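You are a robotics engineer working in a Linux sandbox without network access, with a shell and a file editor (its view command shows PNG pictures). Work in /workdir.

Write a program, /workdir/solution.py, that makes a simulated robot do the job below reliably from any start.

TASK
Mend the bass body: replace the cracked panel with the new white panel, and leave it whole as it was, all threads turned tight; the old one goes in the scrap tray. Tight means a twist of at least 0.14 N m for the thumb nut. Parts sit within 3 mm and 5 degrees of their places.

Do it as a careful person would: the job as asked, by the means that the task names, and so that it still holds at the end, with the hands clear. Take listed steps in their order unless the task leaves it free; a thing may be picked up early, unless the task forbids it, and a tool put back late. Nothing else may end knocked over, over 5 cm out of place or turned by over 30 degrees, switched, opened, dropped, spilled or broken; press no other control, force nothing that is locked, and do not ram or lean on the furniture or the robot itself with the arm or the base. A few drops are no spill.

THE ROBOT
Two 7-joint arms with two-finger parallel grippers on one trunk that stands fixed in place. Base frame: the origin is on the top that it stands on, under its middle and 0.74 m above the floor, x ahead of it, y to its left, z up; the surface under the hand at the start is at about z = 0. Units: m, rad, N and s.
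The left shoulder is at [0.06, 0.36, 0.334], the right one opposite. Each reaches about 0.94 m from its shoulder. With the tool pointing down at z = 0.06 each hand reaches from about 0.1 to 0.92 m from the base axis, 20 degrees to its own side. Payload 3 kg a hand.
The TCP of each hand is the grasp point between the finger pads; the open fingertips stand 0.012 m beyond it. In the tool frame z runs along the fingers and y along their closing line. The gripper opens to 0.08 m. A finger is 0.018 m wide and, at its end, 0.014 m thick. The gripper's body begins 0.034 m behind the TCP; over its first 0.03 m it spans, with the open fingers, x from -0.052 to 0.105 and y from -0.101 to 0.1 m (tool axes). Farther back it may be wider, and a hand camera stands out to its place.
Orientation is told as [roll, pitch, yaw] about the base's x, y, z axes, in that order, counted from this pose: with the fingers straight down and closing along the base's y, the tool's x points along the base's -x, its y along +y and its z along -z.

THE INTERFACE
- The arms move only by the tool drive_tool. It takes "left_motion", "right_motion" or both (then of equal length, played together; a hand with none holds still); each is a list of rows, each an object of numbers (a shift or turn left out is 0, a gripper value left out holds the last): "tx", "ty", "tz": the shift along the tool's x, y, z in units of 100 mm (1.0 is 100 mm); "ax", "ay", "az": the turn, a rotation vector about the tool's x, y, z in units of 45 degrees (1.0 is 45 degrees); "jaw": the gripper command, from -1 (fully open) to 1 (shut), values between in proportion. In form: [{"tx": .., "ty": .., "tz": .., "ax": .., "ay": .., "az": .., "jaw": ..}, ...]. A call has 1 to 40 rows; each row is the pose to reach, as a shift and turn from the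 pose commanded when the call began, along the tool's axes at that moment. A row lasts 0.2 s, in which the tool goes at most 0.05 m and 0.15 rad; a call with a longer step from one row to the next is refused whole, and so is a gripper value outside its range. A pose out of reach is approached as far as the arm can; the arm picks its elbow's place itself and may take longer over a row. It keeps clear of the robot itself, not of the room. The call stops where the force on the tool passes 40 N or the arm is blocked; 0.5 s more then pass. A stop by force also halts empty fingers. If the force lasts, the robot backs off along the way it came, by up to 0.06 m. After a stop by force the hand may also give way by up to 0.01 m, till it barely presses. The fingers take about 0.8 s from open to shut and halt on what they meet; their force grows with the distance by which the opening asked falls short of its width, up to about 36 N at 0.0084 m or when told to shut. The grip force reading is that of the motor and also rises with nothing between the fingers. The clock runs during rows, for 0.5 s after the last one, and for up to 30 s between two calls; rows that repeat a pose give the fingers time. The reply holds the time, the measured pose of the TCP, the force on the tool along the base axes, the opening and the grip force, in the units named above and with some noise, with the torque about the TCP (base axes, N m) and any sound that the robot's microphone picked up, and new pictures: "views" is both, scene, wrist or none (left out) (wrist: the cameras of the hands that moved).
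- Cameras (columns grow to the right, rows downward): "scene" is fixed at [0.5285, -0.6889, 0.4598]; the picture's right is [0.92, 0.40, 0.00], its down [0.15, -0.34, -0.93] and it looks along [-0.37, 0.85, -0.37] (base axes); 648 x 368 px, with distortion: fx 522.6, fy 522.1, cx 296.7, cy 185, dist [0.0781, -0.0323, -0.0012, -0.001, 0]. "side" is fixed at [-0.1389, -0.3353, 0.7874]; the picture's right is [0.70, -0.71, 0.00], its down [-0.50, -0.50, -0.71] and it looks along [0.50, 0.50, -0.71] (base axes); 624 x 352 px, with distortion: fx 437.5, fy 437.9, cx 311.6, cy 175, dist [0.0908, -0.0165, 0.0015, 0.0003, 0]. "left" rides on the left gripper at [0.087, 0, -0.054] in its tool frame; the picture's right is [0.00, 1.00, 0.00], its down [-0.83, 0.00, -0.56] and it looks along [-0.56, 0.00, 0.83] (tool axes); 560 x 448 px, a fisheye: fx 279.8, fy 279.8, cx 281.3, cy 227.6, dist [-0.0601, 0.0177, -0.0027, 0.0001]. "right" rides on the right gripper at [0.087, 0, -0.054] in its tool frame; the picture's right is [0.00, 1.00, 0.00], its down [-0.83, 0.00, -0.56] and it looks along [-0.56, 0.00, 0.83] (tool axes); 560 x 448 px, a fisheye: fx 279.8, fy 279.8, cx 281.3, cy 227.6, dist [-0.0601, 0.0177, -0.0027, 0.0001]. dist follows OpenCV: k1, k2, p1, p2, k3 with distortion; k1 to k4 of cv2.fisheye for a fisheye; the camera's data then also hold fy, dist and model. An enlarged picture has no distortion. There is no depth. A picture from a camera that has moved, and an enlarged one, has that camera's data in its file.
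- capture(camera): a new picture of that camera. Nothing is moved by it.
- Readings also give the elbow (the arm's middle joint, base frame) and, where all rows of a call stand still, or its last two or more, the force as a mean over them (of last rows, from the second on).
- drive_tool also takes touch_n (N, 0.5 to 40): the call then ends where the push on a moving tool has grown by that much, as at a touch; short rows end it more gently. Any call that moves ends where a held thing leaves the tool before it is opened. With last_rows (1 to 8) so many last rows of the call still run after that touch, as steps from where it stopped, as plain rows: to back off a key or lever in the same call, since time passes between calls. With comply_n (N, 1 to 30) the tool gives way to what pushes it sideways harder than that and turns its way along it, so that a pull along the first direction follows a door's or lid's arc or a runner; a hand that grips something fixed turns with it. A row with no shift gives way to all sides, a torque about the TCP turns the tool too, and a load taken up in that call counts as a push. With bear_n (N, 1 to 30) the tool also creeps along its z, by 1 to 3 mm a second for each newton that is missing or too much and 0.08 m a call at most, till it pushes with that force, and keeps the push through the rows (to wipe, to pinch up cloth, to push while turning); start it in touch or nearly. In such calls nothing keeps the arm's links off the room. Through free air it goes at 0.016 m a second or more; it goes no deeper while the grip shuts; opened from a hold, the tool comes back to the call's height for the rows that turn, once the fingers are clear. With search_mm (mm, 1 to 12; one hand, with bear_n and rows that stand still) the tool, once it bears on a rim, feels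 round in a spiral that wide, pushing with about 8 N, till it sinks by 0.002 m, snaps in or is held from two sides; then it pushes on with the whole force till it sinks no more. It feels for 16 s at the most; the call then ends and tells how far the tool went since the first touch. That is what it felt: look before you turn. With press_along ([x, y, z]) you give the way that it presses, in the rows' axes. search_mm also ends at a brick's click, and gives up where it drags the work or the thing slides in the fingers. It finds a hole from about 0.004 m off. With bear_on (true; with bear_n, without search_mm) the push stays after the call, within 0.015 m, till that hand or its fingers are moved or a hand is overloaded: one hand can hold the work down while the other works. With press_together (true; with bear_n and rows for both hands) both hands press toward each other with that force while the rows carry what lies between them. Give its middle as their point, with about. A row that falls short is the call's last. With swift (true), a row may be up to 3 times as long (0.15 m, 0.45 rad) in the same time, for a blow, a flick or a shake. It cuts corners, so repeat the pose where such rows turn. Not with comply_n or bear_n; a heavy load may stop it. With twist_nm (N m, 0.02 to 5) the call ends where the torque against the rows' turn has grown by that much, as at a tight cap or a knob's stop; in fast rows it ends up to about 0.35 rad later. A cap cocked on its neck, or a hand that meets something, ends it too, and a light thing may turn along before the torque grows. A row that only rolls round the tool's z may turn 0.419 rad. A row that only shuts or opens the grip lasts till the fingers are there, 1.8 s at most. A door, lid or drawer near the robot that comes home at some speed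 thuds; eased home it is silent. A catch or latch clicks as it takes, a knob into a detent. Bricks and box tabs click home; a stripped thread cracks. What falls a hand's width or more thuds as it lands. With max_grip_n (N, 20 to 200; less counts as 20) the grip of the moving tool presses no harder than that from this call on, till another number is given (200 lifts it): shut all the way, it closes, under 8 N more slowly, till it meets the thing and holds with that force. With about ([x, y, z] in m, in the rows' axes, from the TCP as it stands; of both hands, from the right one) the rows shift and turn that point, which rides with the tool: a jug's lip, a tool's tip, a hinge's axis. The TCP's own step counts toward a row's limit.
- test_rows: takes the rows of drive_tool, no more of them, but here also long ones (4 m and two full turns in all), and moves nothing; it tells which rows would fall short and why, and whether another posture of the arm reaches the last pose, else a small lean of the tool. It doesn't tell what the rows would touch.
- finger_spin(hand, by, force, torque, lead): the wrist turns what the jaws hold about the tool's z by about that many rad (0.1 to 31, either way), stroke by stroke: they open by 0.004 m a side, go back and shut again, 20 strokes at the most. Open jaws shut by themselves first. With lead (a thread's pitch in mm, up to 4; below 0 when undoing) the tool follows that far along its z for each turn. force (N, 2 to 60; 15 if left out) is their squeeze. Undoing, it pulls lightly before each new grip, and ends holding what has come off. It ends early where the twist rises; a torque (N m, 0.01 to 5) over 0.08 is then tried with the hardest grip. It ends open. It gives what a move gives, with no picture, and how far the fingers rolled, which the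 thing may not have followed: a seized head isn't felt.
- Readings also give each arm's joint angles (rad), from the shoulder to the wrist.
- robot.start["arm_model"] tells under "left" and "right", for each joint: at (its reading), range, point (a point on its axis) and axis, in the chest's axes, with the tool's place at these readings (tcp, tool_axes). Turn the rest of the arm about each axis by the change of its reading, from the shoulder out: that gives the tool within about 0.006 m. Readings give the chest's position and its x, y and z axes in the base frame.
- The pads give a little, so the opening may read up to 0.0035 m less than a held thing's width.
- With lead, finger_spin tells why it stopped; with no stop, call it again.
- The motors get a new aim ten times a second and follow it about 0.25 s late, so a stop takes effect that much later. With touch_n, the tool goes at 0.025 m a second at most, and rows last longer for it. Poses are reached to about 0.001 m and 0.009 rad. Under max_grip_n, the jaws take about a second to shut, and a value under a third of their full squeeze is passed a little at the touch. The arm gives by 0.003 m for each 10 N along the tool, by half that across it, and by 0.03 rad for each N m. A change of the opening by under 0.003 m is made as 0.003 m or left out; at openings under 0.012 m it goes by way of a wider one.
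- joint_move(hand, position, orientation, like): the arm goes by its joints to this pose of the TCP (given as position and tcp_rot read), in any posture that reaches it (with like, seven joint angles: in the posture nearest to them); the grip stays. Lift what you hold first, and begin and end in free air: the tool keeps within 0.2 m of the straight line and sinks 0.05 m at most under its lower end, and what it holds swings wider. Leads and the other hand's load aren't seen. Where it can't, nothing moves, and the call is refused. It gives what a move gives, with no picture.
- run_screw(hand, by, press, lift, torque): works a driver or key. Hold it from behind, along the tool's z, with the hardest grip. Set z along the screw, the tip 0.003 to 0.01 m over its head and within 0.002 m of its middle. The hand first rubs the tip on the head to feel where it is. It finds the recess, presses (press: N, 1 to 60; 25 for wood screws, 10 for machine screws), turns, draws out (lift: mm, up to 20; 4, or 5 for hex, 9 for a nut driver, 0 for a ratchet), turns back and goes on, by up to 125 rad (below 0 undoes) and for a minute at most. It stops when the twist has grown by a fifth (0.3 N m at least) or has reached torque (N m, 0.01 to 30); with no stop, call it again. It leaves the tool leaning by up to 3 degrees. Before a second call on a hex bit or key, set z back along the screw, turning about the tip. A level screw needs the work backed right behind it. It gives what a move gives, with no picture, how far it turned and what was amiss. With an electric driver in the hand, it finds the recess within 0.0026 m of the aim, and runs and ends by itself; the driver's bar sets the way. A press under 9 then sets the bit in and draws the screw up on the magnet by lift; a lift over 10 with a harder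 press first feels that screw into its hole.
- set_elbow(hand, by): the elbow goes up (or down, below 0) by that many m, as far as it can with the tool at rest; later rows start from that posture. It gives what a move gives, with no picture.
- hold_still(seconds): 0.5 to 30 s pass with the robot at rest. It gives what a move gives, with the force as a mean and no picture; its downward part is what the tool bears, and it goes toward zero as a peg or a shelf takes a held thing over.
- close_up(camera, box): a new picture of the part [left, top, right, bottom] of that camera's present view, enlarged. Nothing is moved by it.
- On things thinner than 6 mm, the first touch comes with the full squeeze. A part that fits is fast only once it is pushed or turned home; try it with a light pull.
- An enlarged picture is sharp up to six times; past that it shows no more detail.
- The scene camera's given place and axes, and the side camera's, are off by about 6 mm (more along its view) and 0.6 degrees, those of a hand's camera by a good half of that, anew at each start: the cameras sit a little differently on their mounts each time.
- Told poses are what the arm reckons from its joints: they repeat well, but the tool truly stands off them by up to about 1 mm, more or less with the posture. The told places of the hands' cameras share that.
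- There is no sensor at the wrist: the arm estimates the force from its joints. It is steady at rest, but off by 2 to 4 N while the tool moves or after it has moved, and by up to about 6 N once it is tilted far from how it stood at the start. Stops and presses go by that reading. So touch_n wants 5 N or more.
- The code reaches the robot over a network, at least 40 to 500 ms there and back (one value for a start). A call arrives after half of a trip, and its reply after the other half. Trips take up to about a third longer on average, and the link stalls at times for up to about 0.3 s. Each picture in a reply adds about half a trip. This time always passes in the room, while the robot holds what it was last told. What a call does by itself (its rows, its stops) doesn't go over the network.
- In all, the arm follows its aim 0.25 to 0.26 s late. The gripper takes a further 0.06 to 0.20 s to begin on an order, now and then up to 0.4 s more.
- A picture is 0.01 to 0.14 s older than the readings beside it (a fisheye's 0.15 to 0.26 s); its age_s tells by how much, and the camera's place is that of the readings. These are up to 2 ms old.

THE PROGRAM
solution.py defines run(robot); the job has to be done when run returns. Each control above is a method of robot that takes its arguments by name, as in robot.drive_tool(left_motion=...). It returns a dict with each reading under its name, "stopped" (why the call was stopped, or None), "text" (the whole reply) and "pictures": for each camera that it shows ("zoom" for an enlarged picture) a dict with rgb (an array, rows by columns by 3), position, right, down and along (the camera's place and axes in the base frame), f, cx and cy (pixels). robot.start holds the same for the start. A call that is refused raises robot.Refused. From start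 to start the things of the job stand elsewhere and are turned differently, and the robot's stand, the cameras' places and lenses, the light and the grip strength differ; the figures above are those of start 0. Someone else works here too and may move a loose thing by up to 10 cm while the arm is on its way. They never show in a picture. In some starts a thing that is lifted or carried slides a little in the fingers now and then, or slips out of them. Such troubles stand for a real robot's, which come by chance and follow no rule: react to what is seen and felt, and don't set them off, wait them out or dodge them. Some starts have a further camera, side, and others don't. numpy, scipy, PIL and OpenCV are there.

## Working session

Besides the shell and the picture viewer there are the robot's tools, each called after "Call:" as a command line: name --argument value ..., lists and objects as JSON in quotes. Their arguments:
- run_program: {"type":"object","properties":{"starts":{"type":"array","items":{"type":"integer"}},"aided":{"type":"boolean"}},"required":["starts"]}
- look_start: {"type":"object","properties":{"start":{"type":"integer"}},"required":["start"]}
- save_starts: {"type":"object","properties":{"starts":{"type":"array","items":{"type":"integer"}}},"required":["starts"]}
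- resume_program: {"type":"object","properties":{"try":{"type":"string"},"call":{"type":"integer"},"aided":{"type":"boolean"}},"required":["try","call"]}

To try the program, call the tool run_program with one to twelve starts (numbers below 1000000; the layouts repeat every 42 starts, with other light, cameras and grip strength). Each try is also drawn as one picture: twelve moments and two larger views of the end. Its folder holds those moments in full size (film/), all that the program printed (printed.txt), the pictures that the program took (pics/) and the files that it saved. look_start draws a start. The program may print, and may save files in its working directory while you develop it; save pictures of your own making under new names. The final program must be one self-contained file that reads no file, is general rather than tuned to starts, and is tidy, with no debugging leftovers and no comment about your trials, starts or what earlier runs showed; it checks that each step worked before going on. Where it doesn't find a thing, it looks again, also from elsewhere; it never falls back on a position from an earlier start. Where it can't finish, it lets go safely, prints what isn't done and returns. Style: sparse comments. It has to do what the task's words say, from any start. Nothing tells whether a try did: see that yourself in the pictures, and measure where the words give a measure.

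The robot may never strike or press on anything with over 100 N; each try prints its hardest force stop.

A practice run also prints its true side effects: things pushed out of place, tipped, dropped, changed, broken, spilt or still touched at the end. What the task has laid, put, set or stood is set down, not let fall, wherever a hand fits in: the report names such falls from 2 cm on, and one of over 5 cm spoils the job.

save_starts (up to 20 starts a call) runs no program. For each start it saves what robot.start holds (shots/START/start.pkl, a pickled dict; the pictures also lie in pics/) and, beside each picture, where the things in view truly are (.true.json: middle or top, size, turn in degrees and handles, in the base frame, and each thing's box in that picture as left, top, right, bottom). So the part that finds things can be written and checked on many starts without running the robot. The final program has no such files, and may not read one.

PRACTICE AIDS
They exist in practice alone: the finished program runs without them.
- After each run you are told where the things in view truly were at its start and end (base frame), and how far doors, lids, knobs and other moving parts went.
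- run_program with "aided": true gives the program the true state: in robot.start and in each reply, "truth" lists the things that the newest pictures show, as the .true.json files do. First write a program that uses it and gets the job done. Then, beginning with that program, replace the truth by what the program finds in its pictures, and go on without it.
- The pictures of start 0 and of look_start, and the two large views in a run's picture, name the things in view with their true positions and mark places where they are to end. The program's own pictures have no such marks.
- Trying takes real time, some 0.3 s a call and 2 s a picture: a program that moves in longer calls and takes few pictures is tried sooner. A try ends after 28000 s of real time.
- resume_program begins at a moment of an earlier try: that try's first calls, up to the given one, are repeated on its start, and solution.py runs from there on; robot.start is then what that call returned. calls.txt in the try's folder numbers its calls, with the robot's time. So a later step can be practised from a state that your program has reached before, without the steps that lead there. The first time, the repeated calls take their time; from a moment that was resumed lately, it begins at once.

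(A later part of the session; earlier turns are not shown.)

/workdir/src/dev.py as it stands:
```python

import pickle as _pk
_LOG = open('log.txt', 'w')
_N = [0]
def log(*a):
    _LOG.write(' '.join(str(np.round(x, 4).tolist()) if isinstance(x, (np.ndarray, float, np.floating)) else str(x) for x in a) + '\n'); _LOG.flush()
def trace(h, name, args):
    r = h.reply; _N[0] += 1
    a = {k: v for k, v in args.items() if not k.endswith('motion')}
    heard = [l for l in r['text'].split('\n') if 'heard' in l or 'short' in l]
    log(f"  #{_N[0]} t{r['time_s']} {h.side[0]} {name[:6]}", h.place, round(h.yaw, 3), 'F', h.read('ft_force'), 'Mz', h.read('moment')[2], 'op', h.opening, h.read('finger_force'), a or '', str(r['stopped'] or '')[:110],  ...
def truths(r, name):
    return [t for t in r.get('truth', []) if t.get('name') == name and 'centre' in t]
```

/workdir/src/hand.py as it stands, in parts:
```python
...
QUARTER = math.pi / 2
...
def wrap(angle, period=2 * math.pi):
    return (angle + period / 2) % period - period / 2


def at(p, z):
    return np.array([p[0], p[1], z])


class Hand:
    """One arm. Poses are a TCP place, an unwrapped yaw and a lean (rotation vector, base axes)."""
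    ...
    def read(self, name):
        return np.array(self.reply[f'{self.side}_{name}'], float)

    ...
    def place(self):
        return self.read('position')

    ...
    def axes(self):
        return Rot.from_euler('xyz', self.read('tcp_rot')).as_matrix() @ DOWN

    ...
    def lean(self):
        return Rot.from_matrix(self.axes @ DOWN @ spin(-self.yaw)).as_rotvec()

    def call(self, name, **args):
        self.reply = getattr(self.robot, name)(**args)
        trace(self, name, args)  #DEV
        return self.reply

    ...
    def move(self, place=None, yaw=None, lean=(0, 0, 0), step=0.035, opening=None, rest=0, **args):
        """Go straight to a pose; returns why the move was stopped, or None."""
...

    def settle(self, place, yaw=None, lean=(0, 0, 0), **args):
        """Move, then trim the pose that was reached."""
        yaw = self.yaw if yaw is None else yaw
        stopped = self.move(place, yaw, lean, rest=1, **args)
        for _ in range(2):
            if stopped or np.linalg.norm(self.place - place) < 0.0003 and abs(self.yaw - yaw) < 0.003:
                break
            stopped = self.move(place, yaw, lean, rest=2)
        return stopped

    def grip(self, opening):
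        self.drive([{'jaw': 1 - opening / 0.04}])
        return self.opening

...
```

```bash
cd /workdir; ls runs/016_start0 | head; grep -n -E "SEE|force|touch|short" runs/016_start0/log.txt | cut -c1-230 | sed -n '1,12p;50,200p' | cut -d: -f2- | sed 's/ in hand//' | head -150
```

```text
calls.txt
film
film.png
log.txt
pics
printed.txt
solution.py
SEE 4 cracked panel [0.254, -0.113, 0.048] -90.0 0 [-0.0618, -0.0455, 0.253]
SEE 6 switch tip [0.254, -0.185, 0.067] -90.0 0 [-0.001, -0.0005, 0.0575]
SEE 14 switch tip [0.254, -0.185, 0.067] -90.0 0 [-0.0004, 0.0002, 0.0036]
SEE 17 switch tip [0.254, -0.186, 0.102] -90.0 1 [-0.0003, 0.0001, 0.0039]
SEE 19 switch tip [0.3, -0.013, 0.1] -90.0 0 [-0.0003, 0.0002, 0.004]
  #21 t30.6 l drive_ [0.2987, -0.013, 0.0578] -1.571 F [-1.5, 1.1, 0.0] Mz -0.08 op 0.0127 35.7 {'touch_n': 5} stopped in row 4 (left hand): the force on the tool changed by as much as was asked; the commanded pose now li 
SEE 24 switch tip [0.297, -0.014, 0.054] -90.0 0 [-0.0007, 0.0002, 0.0609]
SEE 26 dome knob [0.253, -0.137, 0.071] -90.0 0 [-0.0001, -0.0011, 0.0543]
SEE 34 dome knob [0.253, -0.137, 0.071] -90.0 0 [-0.0, 0.0004, 0.0048]
SEE 37 dome knob [0.254, -0.137, 0.106] -90.0 0 [-0.0005, 0.0005, 0.0048]
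SEE 39 dome knob [0.348, -0.014, 0.106] -90.0 0 [-0.0008, -0.0003, 0.0042]
  #41 t55.9 l drive_ [0.3494, -0.0136, 0.0577] -1.569 F [-0.5, -0.1, 0.0] Mz 0.07 op 0.0195 36.3 {'touch_n': 5} stopped in row 4 (left hand): the force on the tool changed by as much as was asked; the commanded pose now li 
SEE 389 scrap tray [0.344, 0.195, 0.013] -84.0 0 [-0.1076, -0.0606, 0.081]
SEE 391 cracked panel [0.344, 0.195, 0.065] -84.0 1 [-0.0005, -0.0003, 0.0098]
SEE 392 scrap tray [0.344, 0.195, 0.013] -84.0 0 [-0.0004, -0.0005, 0.0618]
  #393 t630.6 r drive_ [0.3438, 0.196, 0.024] 1.679 F [0.0, 1.3, -1.0] Mz 0.27 op 0.0411 35.1 {'touch_n': 8}  
  #394 t632.8 r drive_ [0.3446, 0.1957, 0.0184] 1.677 F [-0.8, -0.1, -0.8] Mz 0.25 op 0.0411 36.1 {'touch_n': 5} stopped in row 6 (right hand): the force on the tool changed by as much as was asked; the commanded pose now l 
SEE 397 cracked panel [0.345, 0.196, 0.008] -84.0 0 [-0.001, -0.0011, 0.1322]
SEE 399 white panel [0.223, 0.175, 0.012] -90.0 0 [-0.0004, 0.001, 0.1282]
SEE 407 white panel [0.222, 0.175, 0.012] -90.0 0 [0.0005, 0.0009, 0.0094]
SEE 409 white panel [0.223, 0.174, 0.091] -90.0 1 [0.0011, 0.0007, 0.009]
SEE 413 white panel [0.253, -0.113, 0.09] -90.0 1 [0.0008, -0.0, 0.0096]
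SEE 415 white panel [0.253, -0.112, 0.079] -90.0 0 [0.001, 0.0, 0.0091]
  #416 t665.5 r drive_ [0.253, -0.1114, 0.0574] 1.574 F [-0.8, 0.5, -0.9] Mz 0.26 op 0.0413 35.2 {'touch_n': 6} stopped in row 18 (right hand): the force on the tool changed by as much as was asked; the commanded pose now  
SEE 417 white panel [0.253, -0.112, 0.048] -90.0 0 [0.0006, -0.0, 0.0094]
SEE 420 white panel [0.253, -0.112, 0.048] -90.0 0 [0.0008, -0.0003, 0.112]
SEE 425 thumb nut [0.429, -0.148, 0.048] 54.0 0 [0.0004, -0.0, 0.0669]
SEE 433 thumb nut [0.429, -0.148, 0.048] 54.0 0 [0.0001, -0.0004, 0.0086]
SEE 437 thumb nut [0.253, -0.04, 0.091] 54.0 0 [0.0002, -0.0002, 0.0087]
  #441 t705.6 l drive_ [0.2532, -0.04, 0.0723] -1.569 F [0.5, -0.4, 0.8] Mz 0.08 op 0.0203 36.1 {'touch_n': 5} stopped in row 11 (left hand): the force on the tool changed by as much as was asked; the commanded pose now l 
  #508 t870.1 l finger [0.2529, -0.0389, 0.0668] -1.749 F [-0.1, -0.4, 0.8] Mz -0.06 op 0.0341 0.0 {'hand': 'left', 'by': 20, 'force': 15, 'torque': 0.22, 'lead': 1.25} the twist at the wrist rose to the torque asked for 
SEE 509 thumb nut [0.253, -0.04, 0.056] 43.0 0 [-0.0011, 0.0003, 0.0108]
SEE 513 thumb nut [0.253, -0.04, 0.056] 43.0 0 [-0.0003, -0.0, 0.0688]
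SEE 515 thumb nut [0.429, -0.103, 0.048] 55.0 0 [0.0005, -0.0001, 0.0672]
SEE 523 thumb nut [0.429, -0.103, 0.048] 55.0 0 [0.0003, 0.0004, 0.0099]
SEE 528 thumb nut [0.253, -0.087, 0.09] 55.0 0 [0.0009, 0.0002, 0.0098]
  #532 t901.6 l drive_ [0.2526, -0.0883, 0.0733] -1.569 F [-2.1, 0.2, -1.3] Mz -0.07 op 0.0203 36.1 {'touch_n': 5} stopped in row 11 (left hand): the force on the tool changed by as much as was asked; the commanded pose now l 
  #600 t1054.0 l finger [0.2531, -0.0873, 0.0667] -2.553 F [-0.3, 0.4, 1.2] Mz -0.03 op 0.0343 0.0 {'hand': 'left', 'by': 20, 'force': 15, 'torque': 0.22, 'lead': 1.25} the twist at the wrist rose to the torque asked for 
SEE 601 thumb nut [0.253, -0.087, 0.056] 39.0 0 [0.0001, -0.0003, 0.0107]
SEE 605 thumb nut [0.253, -0.087, 0.056] 39.0 0 [0.0008, 0.0003, 0.0689]
SEE 607 thumb nut [0.35, -0.056, 0.048] 55.0 0 [0.0026, 0.0006, 0.0674]
SEE 615 thumb nut [0.35, -0.056, 0.048] 54.0 0 [-0.0002, 0.0005, 0.0093]
SEE 620 thumb nut [0.253, -0.137, 0.091] 54.0 0 [-0.0011, -0.0002, 0.0088]
  #624 t1085.5 l drive_ [0.2527, -0.1346, 0.0725] -1.573 F [-1.4, -0.3, 0.7] Mz 0.01 op 0.0203 36.4 {'touch_n': 5} stopped in row 11 (left hand): the force on the tool changed by as much as was asked; the commanded pose now l 
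  #693 t1234.2 l finger [0.2527, -0.1349, 0.0662] -1.799 F [-1.5, 0.0, 0.2] Mz 0.04 op 0.0335 0.0 {'hand': 'left', 'by': 20, 'force': 15, 'torque': 0.22, 'lead': 1.25} the twist at the wrist rose to the torque asked for 
SEE 694 thumb nut [0.253, -0.135, 0.056] 42.0 0 [-0.0, 0.0003, 0.0102]
SEE 698 thumb nut [0.253, -0.135, 0.056] 42.0 0 [0.0009, 0.0005, 0.0687]
SEE 700 dome knob [0.399, -0.056, 0.053] -90.0 0 [0.0019, -0.0007, 0.0631]
SEE 708 dome knob [0.399, -0.056, 0.053] -90.0 0 [-0.0001, 0.0005, 0.0041]
SEE 713 dome knob [0.253, -0.04, 0.095] -91.0 0 [0.0001, 0.0002, 0.0042]
  #717 t1266.2 l drive_ [0.2532, -0.0387, 0.0749] -1.578 F [-1.9, 3.8, 0.1] Mz 0.0 op 0.0195 36.2 {'touch_n': 24} stopped in row 12 (left hand): the force on the tool changed by as much as was asked; the commanded pose now l [
SEE 721 dome knob [0.253, -0.039, 0.071] -91.0 0 [0.0013, 0.0001, 0.0541]
SEE 723 dome knob [0.4, -0.013, 0.053] -90.0 0 [-0.0005, 0.0006, 0.0612]
SEE 731 dome knob [0.4, -0.013, 0.053] -90.0 0 [0.0001, -0.0, 0.0043]
SEE 736 dome knob [0.252, -0.087, 0.096] -90.0 0 [0.0009, -0.0004, 0.0039]
  #740 t1297.2 l drive_ [0.2526, -0.0877, 0.0748] -1.572 F [-1.1, 3.0, -0.5] Mz 0.07 op 0.0195 35.7 {'touch_n': 24} stopped in row 12 (left hand): the force on the tool changed by as much as was asked; the commanded pose now l
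SEE 744 dome knob [0.253, -0.087, 0.071] -90.0 0 [0.0015, -0.0001, 0.0535]
SEE 746 dome knob [0.35, -0.012, 0.053] -90.0 0 [0.0003, 0.0013, 0.0622]
SEE 754 dome knob [0.349, -0.012, 0.053] -90.0 0 [-0.0007, -0.0001, 0.004]
SEE 759 dome knob [0.253, -0.138, 0.096] -90.0 0 [-0.0011, 0.0003, 0.0036]
  #763 t1328.2 l drive_ [0.2526, -0.134, 0.0749] -1.569 F [-1.0, 0.3, -0.4] Mz -0.03 op 0.0195 36.2 {'touch_n': 24} stopped in row 12 (left hand): the force on the tool changed by as much as was asked; the commanded pose now l
SEE 767 dome knob [0.253, -0.135, 0.071] -90.0 0 [0.0007, 0.0001, 0.0544]
SEE 769 switch tip [0.298, -0.012, 0.054] -90.0 0 [0.0014, -0.0011, 0.0605]
  #773 t1340.8 l drive_ [0.2977, -0.0115, 0.0641] -1.569 F [-1.2, -0.3, 2.4] Mz -0.07 op 0.0276 0.4  stopped in row 3 (left hand): the force on the tool passed its limit at 40 N (the readings are from after the  
SEE 775 switch tip [0.298, -0.012, 0.054] -90.0 0 [-0.0006, 0.0003, 0.0103]
SEE 780 switch tip [0.253, -0.184, 0.089] -91.0 7 [0.0001, 0.0003, 0.0107]
  #784 t1356.6 l drive_ [0.2526, -0.1844, 0.0836] -1.571 F [-0.8, 2.1, 5.0] Mz -0.05 op 0.0127 36.1 {'touch_n': 24} stopped in row 11 (left hand): the force on the tool changed by as much as was asked; the commanded pose now l
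SEE 788 switch tip [0.253, -0.184, 0.074] -91.0 4 [-0.0, -0.0, 0.05]
```

```bash
cd /workdir; grep -E "#(2[0-4]|76[89]|77[0-7]) " runs/016_start0/log.txt | cut -c1-300; grep -E "#(3[67][0-9]|38[0-8]) " runs/016_start0/log.txt | cut -c1-160 | tail -22; grep "SEE" runs/016_start0/log.txt | sed -n '11,50p' | cut -c1-120; ls runs/016_start0/pics | grep png | tail -12
```

```text
  #20 t28.9 l drive_ [0.2987, -0.0128, 0.0616] -1.571 F [-1.0, 1.0, 0.4] Mz 0.03 op 0.0127 36.3   
  #21 t30.6 l drive_ [0.2987, -0.013, 0.0578] -1.571 F [-1.5, 1.1, 0.0] Mz -0.08 op 0.0127 35.7 {'touch_n': 5} stopped in row 4 (left hand): the force on the tool changed by as much as was asked; the commanded pose now li 
  #22 t31.8 l drive_ [0.3007, -0.013, 0.0577] -1.567 F [3.9, 1.7, 0.0] Mz -0.02 op 0.0252 0.0   
  #23 t33.5 l drive_ [0.297, -0.0134, 0.1149] -1.569 F [-2.0, -0.3, -1.2] Mz -0.01 op 0.0257 0.0   
  #768 t1334.7 l drive_ [0.299, -0.0133, 0.1145] -1.569 F [0.6, -0.9, -0.4] Mz -0.07 op 0.0276 0.0   
  #770 t1336.5 l drive_ [0.2982, -0.0112, 0.0793] -1.569 F [-0.7, 0.7, -0.9] Mz -0.07 op 0.0276 0.0   
  #771 t1338.0 l drive_ [0.2976, -0.0126, 0.0794] -1.569 F [-1.3, 0.8, -1.5] Mz -0.05 op 0.0276 0.1   
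  #772 t1339.4 l drive_ [0.2981, -0.0123, 0.0799] -1.569 F [-0.8, 0.7, -0.7] Mz -0.04 op 0.0276 0.1   
  #773 t1340.8 l drive_ [0.2977, -0.0115, 0.0641] -1.569 F [-1.2, -0.3, 2.4] Mz -0.07 op 0.0276 0.4  stopped in row 3 (left hand): the force on the tool passed its limit at 40 N (the readings are from after the  
  #774 t1342.2 l drive_ [0.2977, -0.0114, 0.0643] -1.569 F [-0.9, -0.9, 0.8] Mz 0.01 op 0.0127 36.4   
  #776 t1344.1 l drive_ [0.2987, -0.0119, 0.0988] -1.569 F [-1.0, 0.5, -0.2] Mz 0.04 op 0.0127 35.9   
  #777 t1346.5 l drive_ [0.2524, -0.1843, 0.0997] -1.571 F [0.3, -0.7, 0.4] Mz 0.06 op 0.0127 36.1   
  #360 t577.9 l drive_ [0.2511, -0.0403, 0.1006] 0.101 F [-0.5, 1.9, -0.5] Mz 0.04 op 0.0203 36.0   
  #361 t581.6 l drive_ [0.2533, -0.0404, 0.1002] -1.564 F [-0.1, -0.1, 0.3] Mz -0.06 op 0.0203 35.9   
  #363 t584.3 l drive_ [0.4283, -0.1484, 0.0998] -1.575 F [-0.8, -1.7, 0.3] Mz -0.06 op 0.0203 36.2   
  #365 t586.0 l drive_ [0.4288, -0.1489, 0.0625] -1.575 F [0.1, 1.6, 1.3] Mz -0.07 op 0.0203 35.7   
  #366 t587.8 l drive_ [0.429, -0.1482, 0.0577] -1.575 F [-0.1, 1.4, 1.1] Mz -0.02 op 0.0203 35.9 {'touch_n': 5} stopped in row 5 (left hand): the force on the 
  #367 t589.0 l drive_ [0.4289, -0.1483, 0.0577] -1.575 F [-0.1, 1.3, 0.8] Mz -0.02 op 0.0343 0.0   
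  #368 t590.6 l drive_ [0.4291, -0.1475, 0.1151] -1.573 F [0.2, 0.4, -1.0] Mz -0.01 op 0.0343 0.0   
  #370 t593.8 l drive_ [0.3295, 0.0996, 0.3001] -1.0 F [-1.5, -0.2, 1.0] Mz -0.02 op 0.0343 0.0   
  #371 t597.6 l drive_ [0.3984, 0.5504, 0.3808] 0.004 F [-0.2, 0.0, -0.6] Mz -0.02 op 0.0343 0.1   
  #372 t602.6 r drive_ [0.3299, 0.1501, 0.3191] 1.567 F [-0.9, 1.3, -0.5] Mz 0.26 op 0.0801 0.0   
  #375 t606.7 r drive_ [0.2543, -0.1128, 0.1596] 1.576 F [-0.6, 0.6, -0.2] Mz 0.09 op 0.058 0.0   
  #377 t608.6 r drive_ [0.2525, -0.1117, 0.09] 1.566 F [-0.1, -0.3, -0.2] Mz 0.3 op 0.058 0.1   
  #378 t610.0 r drive_ [0.2538, -0.1122, 0.09] 1.574 F [-0.3, 0.3, -0.8] Mz 0.26 op 0.058 0.1   
  #379 t611.5 r drive_ [0.2526, -0.112, 0.0899] 1.575 F [0.0, 0.7, -0.4] Mz 0.21 op 0.058 0.1   
  #380 t613.1 r drive_ [0.2527, -0.1117, 0.058] 1.566 F [0.2, 2.4, -0.2] Mz 0.33 op 0.058 0.1   
  #381 t614.5 r drive_ [0.2531, -0.1126, 0.0578] 1.574 F [-0.6, 1.6, -0.8] Mz 0.26 op 0.058 0.1   
  #382 t616.0 r drive_ [0.253, -0.1119, 0.0581] 1.566 F [-1.9, 1.2, -0.3] Mz 0.24 op 0.058 0.2   
  #383 t617.9 r drive_ [0.2529, -0.1118, 0.0582] 1.566 F [-0.1, 0.6, -0.5] Mz 0.19 op 0.0411 36.0   
  #385 t621.0 r drive_ [0.253, -0.1119, 0.095] 1.566 F [-1.0, 2.0, -1.6] Mz 0.17 op 0.0411 35.3   
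  #387 t623.8 r drive_ [0.2827, 0.0877, 0.0939] 1.566 F [-0.9, -0.5, -1.9] Mz 0.14 op 0.0411 35.2   
SEE 44 dome knob [0.349, -0.014, 0.053] -90.0 0 in hand [-0.0011, 0.0001, 0.0621]
SEE 46 dome knob [0.253, -0.089, 0.071] -90.0 0 in hand [0.0003, -0.001, 0.0539]
SEE 53 dome knob [0.253, -0.089, 0.071] -90.0 0 in hand [0.0001, 0.0002, 0.0048]
SEE 56 dome knob [0.253, -0.089, 0.105] -90.0 1 in hand [0.0, -0.0002, 0.0053]
SEE 58 dome knob [0.399, -0.013, 0.106] -90.0 1 in hand [-0.0004, 0.0006, 0.0047]
SEE 63 dome knob [0.399, -0.014, 0.053] -90.0 0 in hand [-0.0015, 0.0004, 0.0623]
SEE 65 dome knob [0.252, -0.041, 0.071] -90.0 0 in hand [-0.0003, -0.0024, 0.0547]
SEE 73 dome knob [0.252, -0.041, 0.071] -90.0 0 in hand [0.0005, -0.0003, 0.0049]
SEE 76 dome knob [0.252, -0.041, 0.106] -90.0 1 in hand [0.0004, -0.0, 0.0044]
SEE 78 dome knob [0.399, -0.057, 0.106] -90.0 0 in hand [0.0003, -0.0005, 0.0044]
SEE 83 dome knob [0.398, -0.058, 0.053] -90.0 0 in hand [0.0008, -0.0005, 0.0621]
SEE 85 thumb nut [0.253, -0.137, 0.056] -90.0 0 in hand [-0.0007, -0.0014, 0.0687]
SEE 170 thumb nut [0.252, -0.137, 0.065] 151.0 0 in hand [0.0006, -0.0002, 0.0094]
SEE 173 thumb nut [0.253, -0.137, 0.091] 56.0 1 in hand [0.0002, 0.0007, 0.0098]
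SEE 175 thumb nut [0.35, -0.058, 0.09] 55.0 0 in hand [0.0004, 0.0002, 0.0101]
SEE 180 thumb nut [0.349, -0.057, 0.048] 55.0 0 in hand [0.0005, 0.0003, 0.0665]
SEE 182 thumb nut [0.253, -0.089, 0.056] -90.0 0 in hand [-0.0001, -0.0011, 0.0694]
SEE 268 thumb nut [0.253, -0.089, 0.066] 150.0 0 in hand [0.0, -0.0001, 0.0092]
SEE 271 thumb nut [0.254, -0.09, 0.091] 55.0 1 in hand [-0.0008, 0.0005, 0.0095]
SEE 273 thumb nut [0.429, -0.104, 0.092] 55.0 0 in hand [-0.0001, 0.0005, 0.0095]
SEE 278 thumb nut [0.429, -0.103, 0.048] 55.0 0 in hand [-0.0002, -0.0004, 0.0669]
SEE 280 thumb nut [0.253, -0.04, 0.056] -90.0 0 in hand [0.0, -0.0014, 0.0701]
SEE 359 thumb nut [0.253, -0.04, 0.066] 151.0 1 in hand [0.0003, -0.0001, 0.0088]
SEE 362 thumb nut [0.253, -0.04, 0.091] 55.0 0 in hand [0.0004, -0.0003, 0.0092]
SEE 364 thumb nut [0.428, -0.148, 0.091] 54.0 0 in hand [0.0004, -0.0003, 0.0088]
SEE 369 thumb nut [0.429, -0.148, 0.048] 54.0 0 in hand [-0.0007, 0.0, 0.0671]
SEE 373 scrap tray [0.344, 0.195, 0.013] -84.0 0 in hand [-0.0462, -0.0133, 0.3059]
SEE 374 white panel [0.223, 0.175, 0.012] -90.0 0 in hand [-0.0257, 0.1076, 0.3068]
SEE 376 cracked panel [0.253, -0.112, 0.048] -90.0 0 in hand [-0.0008, 0.0015, 0.1116]
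SEE 384 cracked panel [0.253, -0.112, 0.048] -90.0 0 in hand [0.0002, -0.0, 0.0102]
SEE 386 cracked panel [0.253, -0.112, 0.085] -90.0 1 in hand [0.0001, 0.0, 0.01]
SEE 388 cracked panel [0.282, 0.088, 0.084] -90.0 0 in hand [-0.0003, 0.0007, 0.0099]
SEE 389 scrap tray [0.344, 0.195, 0.013] -84.0 0 in hand [-0.1076, -0.0606, 0.081]
SEE 391 cracked panel [0.344, 0.195, 0.065] -84.0 1 in hand [-0.0005, -0.0003, 0.0098]
SEE 392 scrap tray [0.344, 0.195, 0.013] -84.0 0 in hand [-0.0004, -0.0005, 0.0618]
SEE 397 cracked panel [0.345, 0.196, 0.008] -84.0 0 in hand [-0.001, -0.0011, 0.1322]
SEE 399 white panel [0.223, 0.175, 0.012] -90.0 0 in hand [-0.0004, 0.001, 0.1282]
SEE 407 white panel [0.222, 0.175, 0.012] -90.0 0 in hand [0.0005, 0.0009, 0.0094]
SEE 409 white panel [0.223, 0.174, 0.091] -90.0 1 in hand [0.0011, 0.0007, 0.009]
SEE 413 white panel [0.253, -0.113, 0.09] -90.0 1 in hand [0.0008, -0.0, 0.0096]
785_left.png
793_left.png
798_left.png
806_left.png
808_left.png
816_left.png
822_left.png
830_left.png
832_left.png
838_left.png
843_left.png
851_left.png
```

View /workdir/runs/016_start0/film.png

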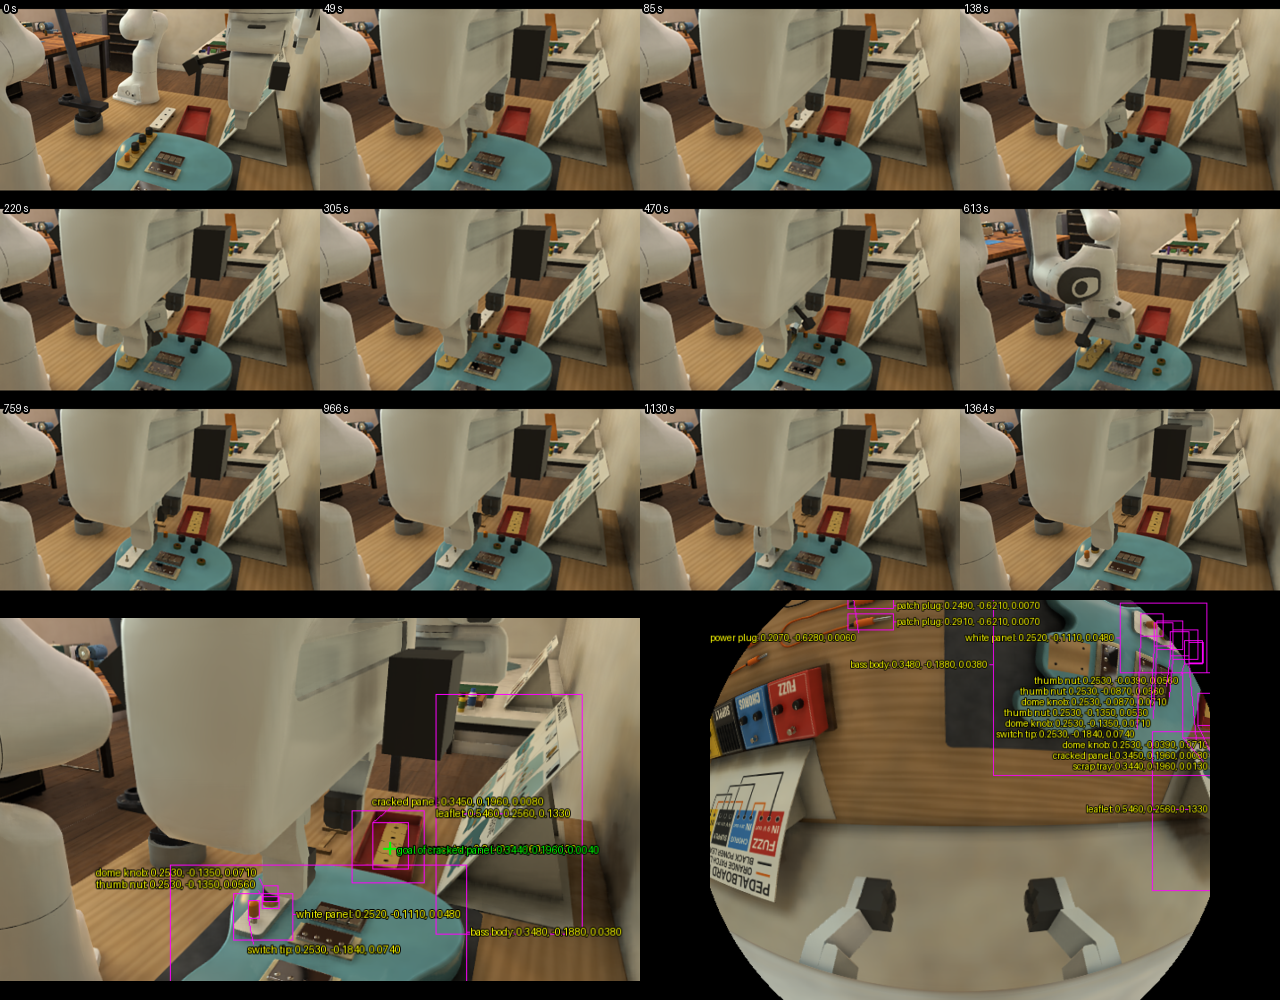

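```bash
cd /workdir; cat > src/view.py <<'E'


class View:
    """A picture of a hand camera; mount is the correction (shift, turn) of its told pose, in its own axes."""

    def __init__(self, picture, mount):
        self.rgb = np.asarray(picture['rgb'], np.float32)
        self.told = np.array(picture['position'], float)
        u, _, v = np.linalg.svd(np.array([picture['right'], picture['down'], picture['along']], float).T)
        self.told_axes = u @ v
        self.focal = np.array([picture['f'], picture.get('fy', picture['f'])])
        self.centre = np.array([picture['cx'], picture['cy']])
        self.dist = picture['dist'] if picture.get('model') == 'fisheye' else None
        self.set_mount(mount)

    def set_mount(self, mount):
        self.eye = self.told + self.told_axes @ mount[:3]
        self.axes = self.told_axes @ Rot.from_rotvec(mount[3:]).as_matrix()

    def project(self, points):
        c = (points - self.eye) @ self.axes
        if self.dist is None:
            return self.centre + self.focal * c[..., :2] / np.maximum(c[..., 2:], 1e-6)
        r = np.hypot(c[..., 0], c[..., 1]) + 1e-12
        a = np.minimum(np.arctan2(r, c[..., 2]), 1.6)
        bent = a * np.polyval([*self.dist[::-1], 1.0], a * a)
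        return self.centre + self.focal * c[..., :2] * (bent / r)[..., None]

    def inside(self, pixels, margin=3):
        h, w = self.rgb.shape[:2]
        ok = np.all((pixels > margin) & (pixels < [w - 1 - margin, h - 1 - margin]), axis=-1)
        if self.dist is not None:
            ok &= np.linalg.norm(pixels - self.centre, axis=-1) < 280 - margin
        return ok

    def sample(self, pixels, image=None):
        image = self.rgb if image is None else image
        return cv2.remap(image, pixels.astype(np.float32), None, cv2.INTER_LINEAR, borderMode=cv2.BORDER_REPLICATE)

    def plan(self, middle, half, z, cell):
        """The level plane z round middle as a map (rows along y, columns along x), with its places and validity."""
        x, y = (middle[i] + np.arange(-half[i], half[i] + cell / 2, cell) for i in (0, 1))
        places = np.stack([*np.meshgrid(x, y), np.full((len(y), len(x)), z)], -1)
        pixels = self.project(places)
        return self.sample(pixels), places, self.inside(pixels)
E
cat > dev/vt.py <<'E'
import json,glob,re,sys,pickle
import numpy as np, cv2
ns={}
def load(*parts):
    src=''.join(open(f'/workdir/src/{p}.py').read() for p in parts)
    exec(compile(src,'sol','exec'),ns); return ns
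def pic(path):
    d=json.load(open(path[:-4]+'.json')); d['rgb']=cv2.imread(path)[:,:,::-1].copy(); return d
def show(name,im,s=1): cv2.imwrite('/workdir/v/'+name,cv2.resize(np.clip(im,0,255).astype(np.uint8)[:,:,::-1],None,fx=s,fy=s,interpolation=cv2.INTER_CUBIC if s>1 else cv2.INTER_AREA))
E
python3 - <<'E'
import sys; sys.path.insert(0,'dev')
from vt import *
globals().update(load('hand','view'))
v=View(pic('runs/015_start0/pics/003_left.png'),np.zeros(6))
P=np.array([0.254,-0.113])
im,pl,ok=v.plan(P+[0.10,-0.03],(0.18,0.2),0.044,0.0005)
im=np.ascontiguousarray(im.transpose(1,0,2))
for u in np.arange(-0.2,0.17,0.04):
    c=int((u+0.03+0.2)/0.0005); cv2.line(im,(c,0),(c,im.shape[0]),(255,255,0),1); cv2.putText(im,'%d'%round(u*1000),(c+2,12),0,0.45,(255,255,255))
for w in np.arange(-0.04,0.29,0.04):
    r=int((w-0.10+0.18)/0.0005); cv2.line(im,(0,r),(im.shape[1],r),(255,255,0),1); cv2.putText(im,'%d'%round(w*1000),(2,r-2),0,0.45,(255,255,255))
show('m.png',im)
E
```

```text
(no output)
```

View /workdir/v/m.png

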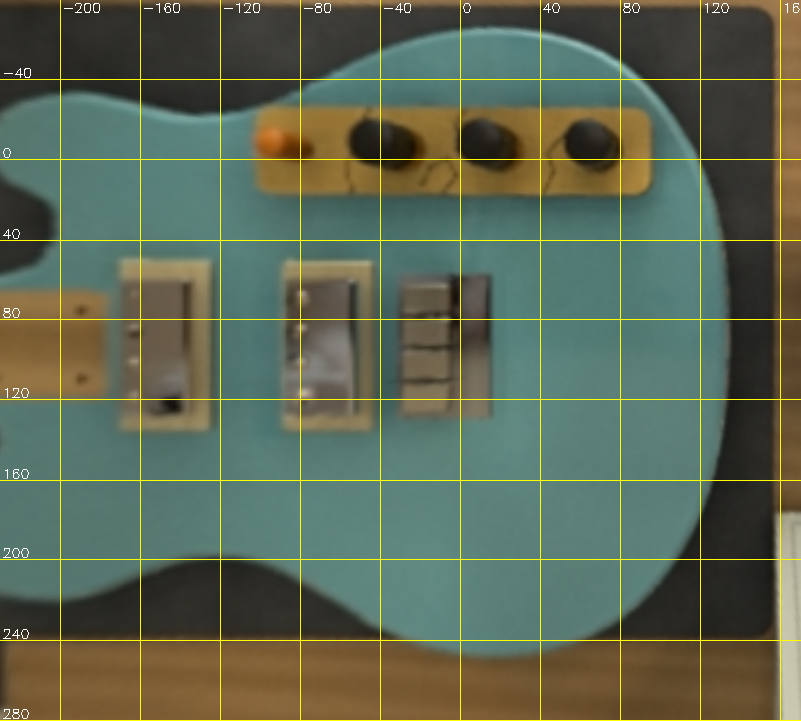

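```bash
cd /workdir; cat > src/t1.py <<'E'

def run(robot):
    L, R = Hand(robot, 'left'), Hand(robot, 'right')
    h = QUARTER
    rng = np.random.default_rng(0)
    def err(H, p, y): return np.round((H.place - p) * 1000, 1).tolist(), round((H.yaw - y) * 1000), np.round(H.lean[:2] * 1000).tolist()
    L.move([0.45, 0.5, 0.35], 0)
    R.move([0.3, -0.1, 0.2], h)
    for mode in ('hold', 'g1', 'g.5', 'slow', 'slow2'):
        for k in range(4):
            p = np.array([0.254, -0.113, 0.11]) + rng.uniform(-0.01, 0.01, 3)
            R.move(p + rng.uniform(-0.05, 0.05, 3) * [1, 1, 0] + [0, 0, 0.05], h + rng.uniform(-.3, .3))
            o = []
            R.move(p + [0, 0, 0.02], h, rest=1); o.append(err(R, p + [0, 0, 0.02], h))
            R.move(p, h, step={'slow': 0.003, 'slow2': 0.007}.get(mode, 0.012), rest=3 if mode == 'slow2' else 1); o.append(err(R, p, h))
            for i in range(3):
                if mode in ('hold', 'slow', 'slow2'): R.call('hold_still', seconds=0.6)
                else:
                    g = 1 if mode == 'g1' else 0.5
                    R.move(R.place + g * (p - R.place), R.yaw + g * (h - R.yaw), R.lean * (1 - g), rest=2)
                o.append(err(R, p, h))
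            log('E', mode, ' | '.join(f'{a} {b} {c}' for a, b, c in o).replace('.0,', ',').replace(', ', ' '))
E
cat src/hand.py src/dev.py src/t1.py > solution.py
```

```text
(no output)
```

Call:
run_program --starts '[0]' --aided true

```text
start 0: the program ran to its end; ended at 183 s after 122 calls; force stops 0; side effects: none; picture: runs/017_start0/film.png
truly, at the start (base frame, m): white panel middle [0.223, 0.175, 0.012], turned -90.0 degrees; thumb nut middle [0.254, -0.041, 0.056], turned -90.0 degrees; dome knob middle [0.254, -0.041, 0.071], turned -90.0 degrees; thumb nut middle [0.254, -0.089, 0.056], turned -90.0 degrees; dome knob middle [0.254, -0.089, 0.071], turned -90.0 degrees; thumb nut middle [0.254, -0.137, 0.056], turned -90.0 degrees; dome knob middle [0.254, -0.137, 0.071], turned -90.0 degrees; switch tip middle [0.254, -0.185, 0.067], turned -90.0 degrees; cracked panel middle [0.254, -0.113, 0.048], turned -90.0 degrees; scrap tray top [0.344, 0.195, 0.004], turned -84.0 degrees; leaflet middle [0.546, 0.256, 0.133], turned -90.0 degrees; bass body middle [0.349, -0.19, 0.038], turned -90.0 degrees; scrap tray middle [0.344, 0.195, 0.013], turned -84.0 degrees
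truly, at the end (base frame, m): white panel middle [0.223, 0.175, 0.012], turned -90.0 degrees; thumb nut middle [0.254, -0.041, 0.056], turned -90.0 degrees; dome knob middle [0.254, -0.041, 0.071], turned -90.0 degrees; thumb nut middle [0.254, -0.089, 0.056], turned -90.0 degrees; dome knob middle [0.254, -0.089, 0.071], turned -90.0 degrees; thumb nut middle [0.254, -0.137, 0.056], turned -90.0 degrees; dome knob middle [0.254, -0.137, 0.071], turned -90.0 degrees; switch tip middle [0.254, -0.185, 0.067], turned -90.0 degrees; cracked panel middle [0.254, -0.113, 0.048], turned -90.0 degrees; scrap tray top [0.344, 0.195, 0.004], turned -84.0 degrees; bass body middle [0.349, -0.19, 0.038], turned -90.0 degrees; scrap tray middle [0.344, 0.195, 0.013], turned -84.0 degrees; leaflet middle [0.546, 0.256, 0.133], turned -90.0 degrees
```

```bash
cd /workdir; grep ^E runs/017_start0/log.txt | sed 's/\.0\]/]/g; s/-0 /0 /g'
```

```text
E hold [1 0.1 0.1] 5 [-3 9] | [0.6 -0.1 -0.2] -4 [2 -5] | [0.5 -0.2 -0.2] -2 [2 -5] | [0.5 -0.2 -0.2] -2 [2 -5] | [0.5 -0.2 -0.2] -2 [2 -5]
E hold [0.7 0.1 0.2] 2 [4 -5] | [-0.6 -0.3 0.3] 0 [2 4] | [-0.6 -0.3 0.3] 0 [2 4] | [-0.6 -0.3 0.3] 0 [2 4] | [-0.6 -0.3 0.3] 0 [2 4]
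E hold [0 0.4 -1.1] 3 [-2 2] | [-0.1 -0.5 0.5] 2 [0 2] | [-0.1 -0.5 0.5] 2 [0 2] | [-0.1 -0.5 0.5] 2 [0 2] | [-0.1 -0.5 0.5] 2 [0 2]
E hold [-0.4 0.1 0.3] 1 [-4 4] | [0.1 -0.6 0.3] 3 [0 -4] | [0.1 -0.5 0.4] 3 [0 -4] | [0.1 -0.5 0.4] 3 [0 -4] | [0.1 -0.5 0.4] 3 [0 -4]
E g1 [0 0.6 -0.9] 0 [-5 5] | [-0.2 -0.5 0.7] 0 [-2 -4] | [0.4 0 -0.5] -1 [2 5] | [0.2 -0.2 0.3] -1 [2 5] | [-0.4 0.7 0.3] 0 [-3 -7]
E g1 [-0.2 -0.7 -0.6] -2 [3 -5] | [0.1 0.3 -0.3] 0 [-9 -0] | [0.1 0.1 -0.3] 0 [0 4] | [0 0.1 -0.4] 0 [4 -5] | [0.3 0.1 0.4] 0 [0 4]
E g1 [-0.2 0 -0.1] 7 [4 -5] | [-0.2 -0.7 0.1] -4 [2 2] | [0.3 0.5 0.1] -3 [-5 -2] | [-0.6 -0.1 0.2] 5 [2 2] | [0.4 0.2 -0.8] -4 [2 2]
E g1 [-0.1 1.1 0.1] 0 [0 0] | [0.6 -0.8 -0.9] -2 [0 2] | [0 0.3 0.1] -2 [2 2] | [-0.1 0.3 0] 7 [4 -7] | [0 0.3 0] -2 [0 2]
E g.5 [0.8 -0.5 -0.9] 2 [0 2] | [-0.2 -0.1 0.4] 0 [0 0] | [-0.3 -0.1 0.4] 0 [2 0] | [-0.2 0.1 -0.1] 0 [2 0] | [-0.3 0.2 -0.1] 0 [-7 -3]
E g.5 [-0.5 -0.3 -0] 3 [-1 -0] | [0.7 0 0.1] 2 [-4 -0] | [0.7 -0.1 0.2] 2 [-4 -0] | [0 -0.5 0.3] -7 [5 4] | [-0.2 -0.5 0.1] -2 [0 0]
E g.5 [-0.5 0.9 -0.1] -4 [0 0] | [-0.1 -0.1 0.4] -4 [0 2] | [-0.1 -0.1 0.4] -4 [0 2] | [-0.2 -0.3 -0.5] 5 [4 -7] | [-0.2 -0.3 0.3] 5 [0 2]
E g.5 [-0.4 0.3 -0.2] -6 [-2 -2] | [0.2 0.4 -0.6] 2 [2 2] | [0.2 0.4 -0.5] 2 [2 2] | [0.2 0.4 -0.5] 2 [2 2] | [-0.4 -0.5 -0.1] 2 [2 2]
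E slow [-0.2 -0.4 -0.1] 0 [-10 2] | [0 0.5 -0.2] 0 [2 -2] | [0 0.5 -0.2] 0 [2 -2] | [0 0.5 -0.2] 0 [2 -2] | [0 0.5 -0.2] 0 [2 -2]
E slow [-1.3 0.4 -0.7] 0 [7 -5] | [0.4 -0.7 -0.1] 0 [-5 3] | [0.5 -0.8 0] 0 [-5 3] | [0.5 -0.8 0] 0 [-5 3] | [0.5 -0.8 0] 0 [-5 3]
E slow [0.2 0.7 -0.8] 0 [5 2] | [0 -0.1 0.3] -2 [-2 0] | [0.2 0 0.4] -2 [-2 0] | [0.1 0.1 0.4] -2 [-2 0] | [0.2 0.1 0.4] -2 [-2 0]
E slow [0.1 0.1 -0.2] -2 [-2 8] | [-0.4 0 -0] -2 [2 -0] | [-0.4 0.1 -0] -2 [2 -0] | [-0.4 0.1 -0] -2 [2 -0] | [-0.4 0.1 -0] -2 [2 -0]
E slow2 [0.2 0.3 -0.7] -5 [5 -2] | [-0.4 0.7 0.2] 5 [0 7] | [-0.4 0.7 0.2] 5 [0 7] | [-0.4 0.7 0.2] 5 [0 7] | [-0.4 0.7 0.2] 5 [0 7]
E slow2 [0 0.1 -0.6] 0 [-2 -3] | [0.4 0.5 -0.2] 0 [-2 -2] | [0.5 0.6 -0.1] 0 [-2 -2] | [0.4 0.6 -0.1] 0 [-2 -2] | [0.4 0.6 -0.1] 0 [-2 -2]
E slow2 [-0.6 -0.6 -0.6] -2 [-3 7] | [0.7 0.2 0.9] 0 [0 -2] | [0.7 0.2 0.9] 0 [0 -2] | [0.7 0.2 0.9] 0 [0 -2] | [0.7 0.2 0.9] 0 [0 -2]
E slow2 [-0.3 -0.7 -0.6] 5 [2 -4] | [0.1 0.4 -0.3] -4 [-2 5] | [0.1 0.4 -0.3] -4 [-2 5] | [0.1 0.4 -0.3] -4 [-2 5] | [0.1 0.4 -0.3] -4 [-2 5]
```

```bash
cd /workdir; python3 - <<'E'
s=open('src/hand.py').read()
a=s.index('    def settle'); b=s.index('    def grip')
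s=s[:a]+'''    def settle(self, place, yaw=None, lean=(0, 0, 0), **args):
        """Move, and trim the pose if it was reached badly."""
        yaw = self.yaw if yaw is None else yaw
        stopped = self.move(place, yaw, lean, rest=1, **args)
        for _ in range(2):
            if stopped or np.linalg.norm((self.place - place)[:2]) < 0.0007:
                break
            stopped = self.move((self.place + 3 * place) / 4, yaw, lean, rest=2)
        return stopped

'''+s[b:]
open('src/hand.py','w').write(s)
E
cat > src/aid2.py <<'E'

KIND = {'tip': ('switch tip', 0.014, 0.057, 0.020, 0.0705), 'knob': ('dome knob', 0.021, 0.062, 0.018, 0.0755), 'nut': ('thumb nut', 0.022, 0.052, 0.008, 0.0655)}

def run(robot):
    L, R = Hand(robot, 'left'), Hand(robot, 'right')
    def where(H, name, near, tag=''):
        r = H.reply if H.reply.get('pictures') else None
        if r is None: r = H.robot.capture(camera=H.side); _N[0] += 1
        ts = sorted(truths(r, name), key=lambda t: np.linalg.norm(np.array(t['centre'][:2]) - near[:2]))
        if not ts: log('NOT SEEN', name); return np.array([near[0], near[1], 0]), 0
        t = ts[0]; c = np.array(t['centre'])
        log('SEE', _N[0], tag, name, c, t['yaw'], t['tilt'], 'rel', np.round(H.axes.T @ (c - H.place) * 1000, 1), H.opening)
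        return c, math.radians(t['yaw'])
    h = QUARTER; V = dict(rest=2, views='wrist')
    R.move([0.45, -0.48, 0.35], 0)
    L.move([L.place[0] - 0.05, L.place[1], 0.35], 0)
    L.move([0.30, -0.05, 0.30], -h, **V)
    P, a = where(L, 'cracked panel', np.array([0.25, -0.1]))
    spot = lambda u, v: P[:2] + [v, u]
    parts = [('tip', -0.072, spot(-0.04, 0.185)), ('knob', -0.024, spot(0.005, 0.185)), ('knob', 0.024, spot(0.05, 0.185)), ('knob', 0.072, spot(0.095, 0.135))]
    for kind, u, park in parts:
        name, dia, foot, height, gz = KIND[kind]
        post = spot(u, 0)
        L.move(at(post, 0.125), -h, opening=dia + 0.014, **V)
        c, _ = where(L, name, post, 'hover')
        L.settle(at(c, gz), step=0.02)
        L.grip(0)
        where(L, name, post, 'grip')
        L.move(at(c, gz + 0.028), step=0.005, **V)
        where(L, name, post, 'lift')
        L.move(at(park, gz + 0.028), **V)
        where(L, name, park, 'carry')
        rest = gz - foot + 0.044
        L.move(at(park, rest + 0.006))
        L.move(at(park, rest - 0.003), step=0.002, touch_n=5, views='wrist')
        where(L, name, park, 'down')
        L.grip(dia + 0.012)
        L.move(at(park, 0.115), **V)
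        where(L, name, park, 'parked')
    for kind, u, park in parts[::-1]:
        name, dia, foot, height, gz = KIND[kind]
        post = spot(u, 0); rest = gz - foot + 0.044
        L.move(at(park, 0.115), -h, opening=dia + 0.014, **V)
        c, _ = where(L, name, park, 'hover')
        if c[2] < 0.04 or c[2] > 0.06: continue
        L.settle(at(c, rest), step=0.02); L.grip(0)
        where(L, name, park, 'grip')
        top = gz - foot + 0.086
        L.move(at(c, top), step=0.015, **V)
        where(L, name, park, 'lift')
        L.move(at(post, top), **V)
        c, _ = where(L, name, post, 'carry')
        P, a = where(L, 'cracked panel', P); post = spot(u, 0)
        if L.opening < 0.005: continue
        g = L.place[:2] + post - c[:2]
        L.settle(at(g, gz - foot + 0.078))
        L.move(at(g, gz - 0.008), step=0.002, touch_n=24, views='wrist')
        where(L, name, post, 'down')
        L.grip(dia + 0.012)
        L.move(at(post, 0.125), **V)
        where(L, name, post, 'fitted')
    L.move([0.33, 0.1, 0.30], -1.0)
    L.move([0.40, 0.55, 0.38], 0)
    R.move([0.33, 0.15, 0.32], h, **V)
    T, ta = where(R, 'scrap tray', P)
    W, wa = where(R, 'white panel', P)
    off = next(o for o in (0, 0.024, 0.048) if np.hypot(P[0] - 0.06, P[1] + o + 0.36) > 0.31)
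    log('OFF', off)
    grasp = lambda c, a: c[:2] + off * np.array([math.cos(a), math.sin(a)])
    near = lambda a: h + wrap(a - h, math.pi)
    R.move(at(grasp(W, near(wa)), 0.12), near(wa), opening=0.058, **V)
    W, wa = where(R, 'white panel', W, 'hover'); wa = near(wa); g = grasp(W, wa)
    R.move(at(g, 0.05), wa, **V)
    W, wa = where(R, 'white panel', W, 'low'); wa = near(wa); g = grasp(W, wa)
    R.settle(at(g, 0.022), wa, step=0.012); R.grip(0)
    where(R, 'white panel', W, 'grip')
    R.move(at(g, 0.06), step=0.01, **V)
    where(R, 'white panel', W, 'lift')
    T, ta = where(R, 'scrap tray', T); ta = near(ta); g = grasp(T, ta)
    R.move(at(g, 0.06), ta, **V)
    where(R, 'white panel', P, 'carry'); T, ta = where(R, 'scrap tray', T); ta = near(ta); g = grasp(T, ta)
    R.move(at(g, 0.05), ta)
    R.move(at(g, 0.014), step=0.003, touch_n=5)
    R.grip(0.049)
    R.move(at(g, 0.14), **V)
    where(R, 'white panel', P, 'laid'); where(R, 'scrap tray', T); where(R, 'leaflet', T)
E
cat src/hand.py src/dev.py src/aid2.py > solution.py
```

```text
(no output)
```

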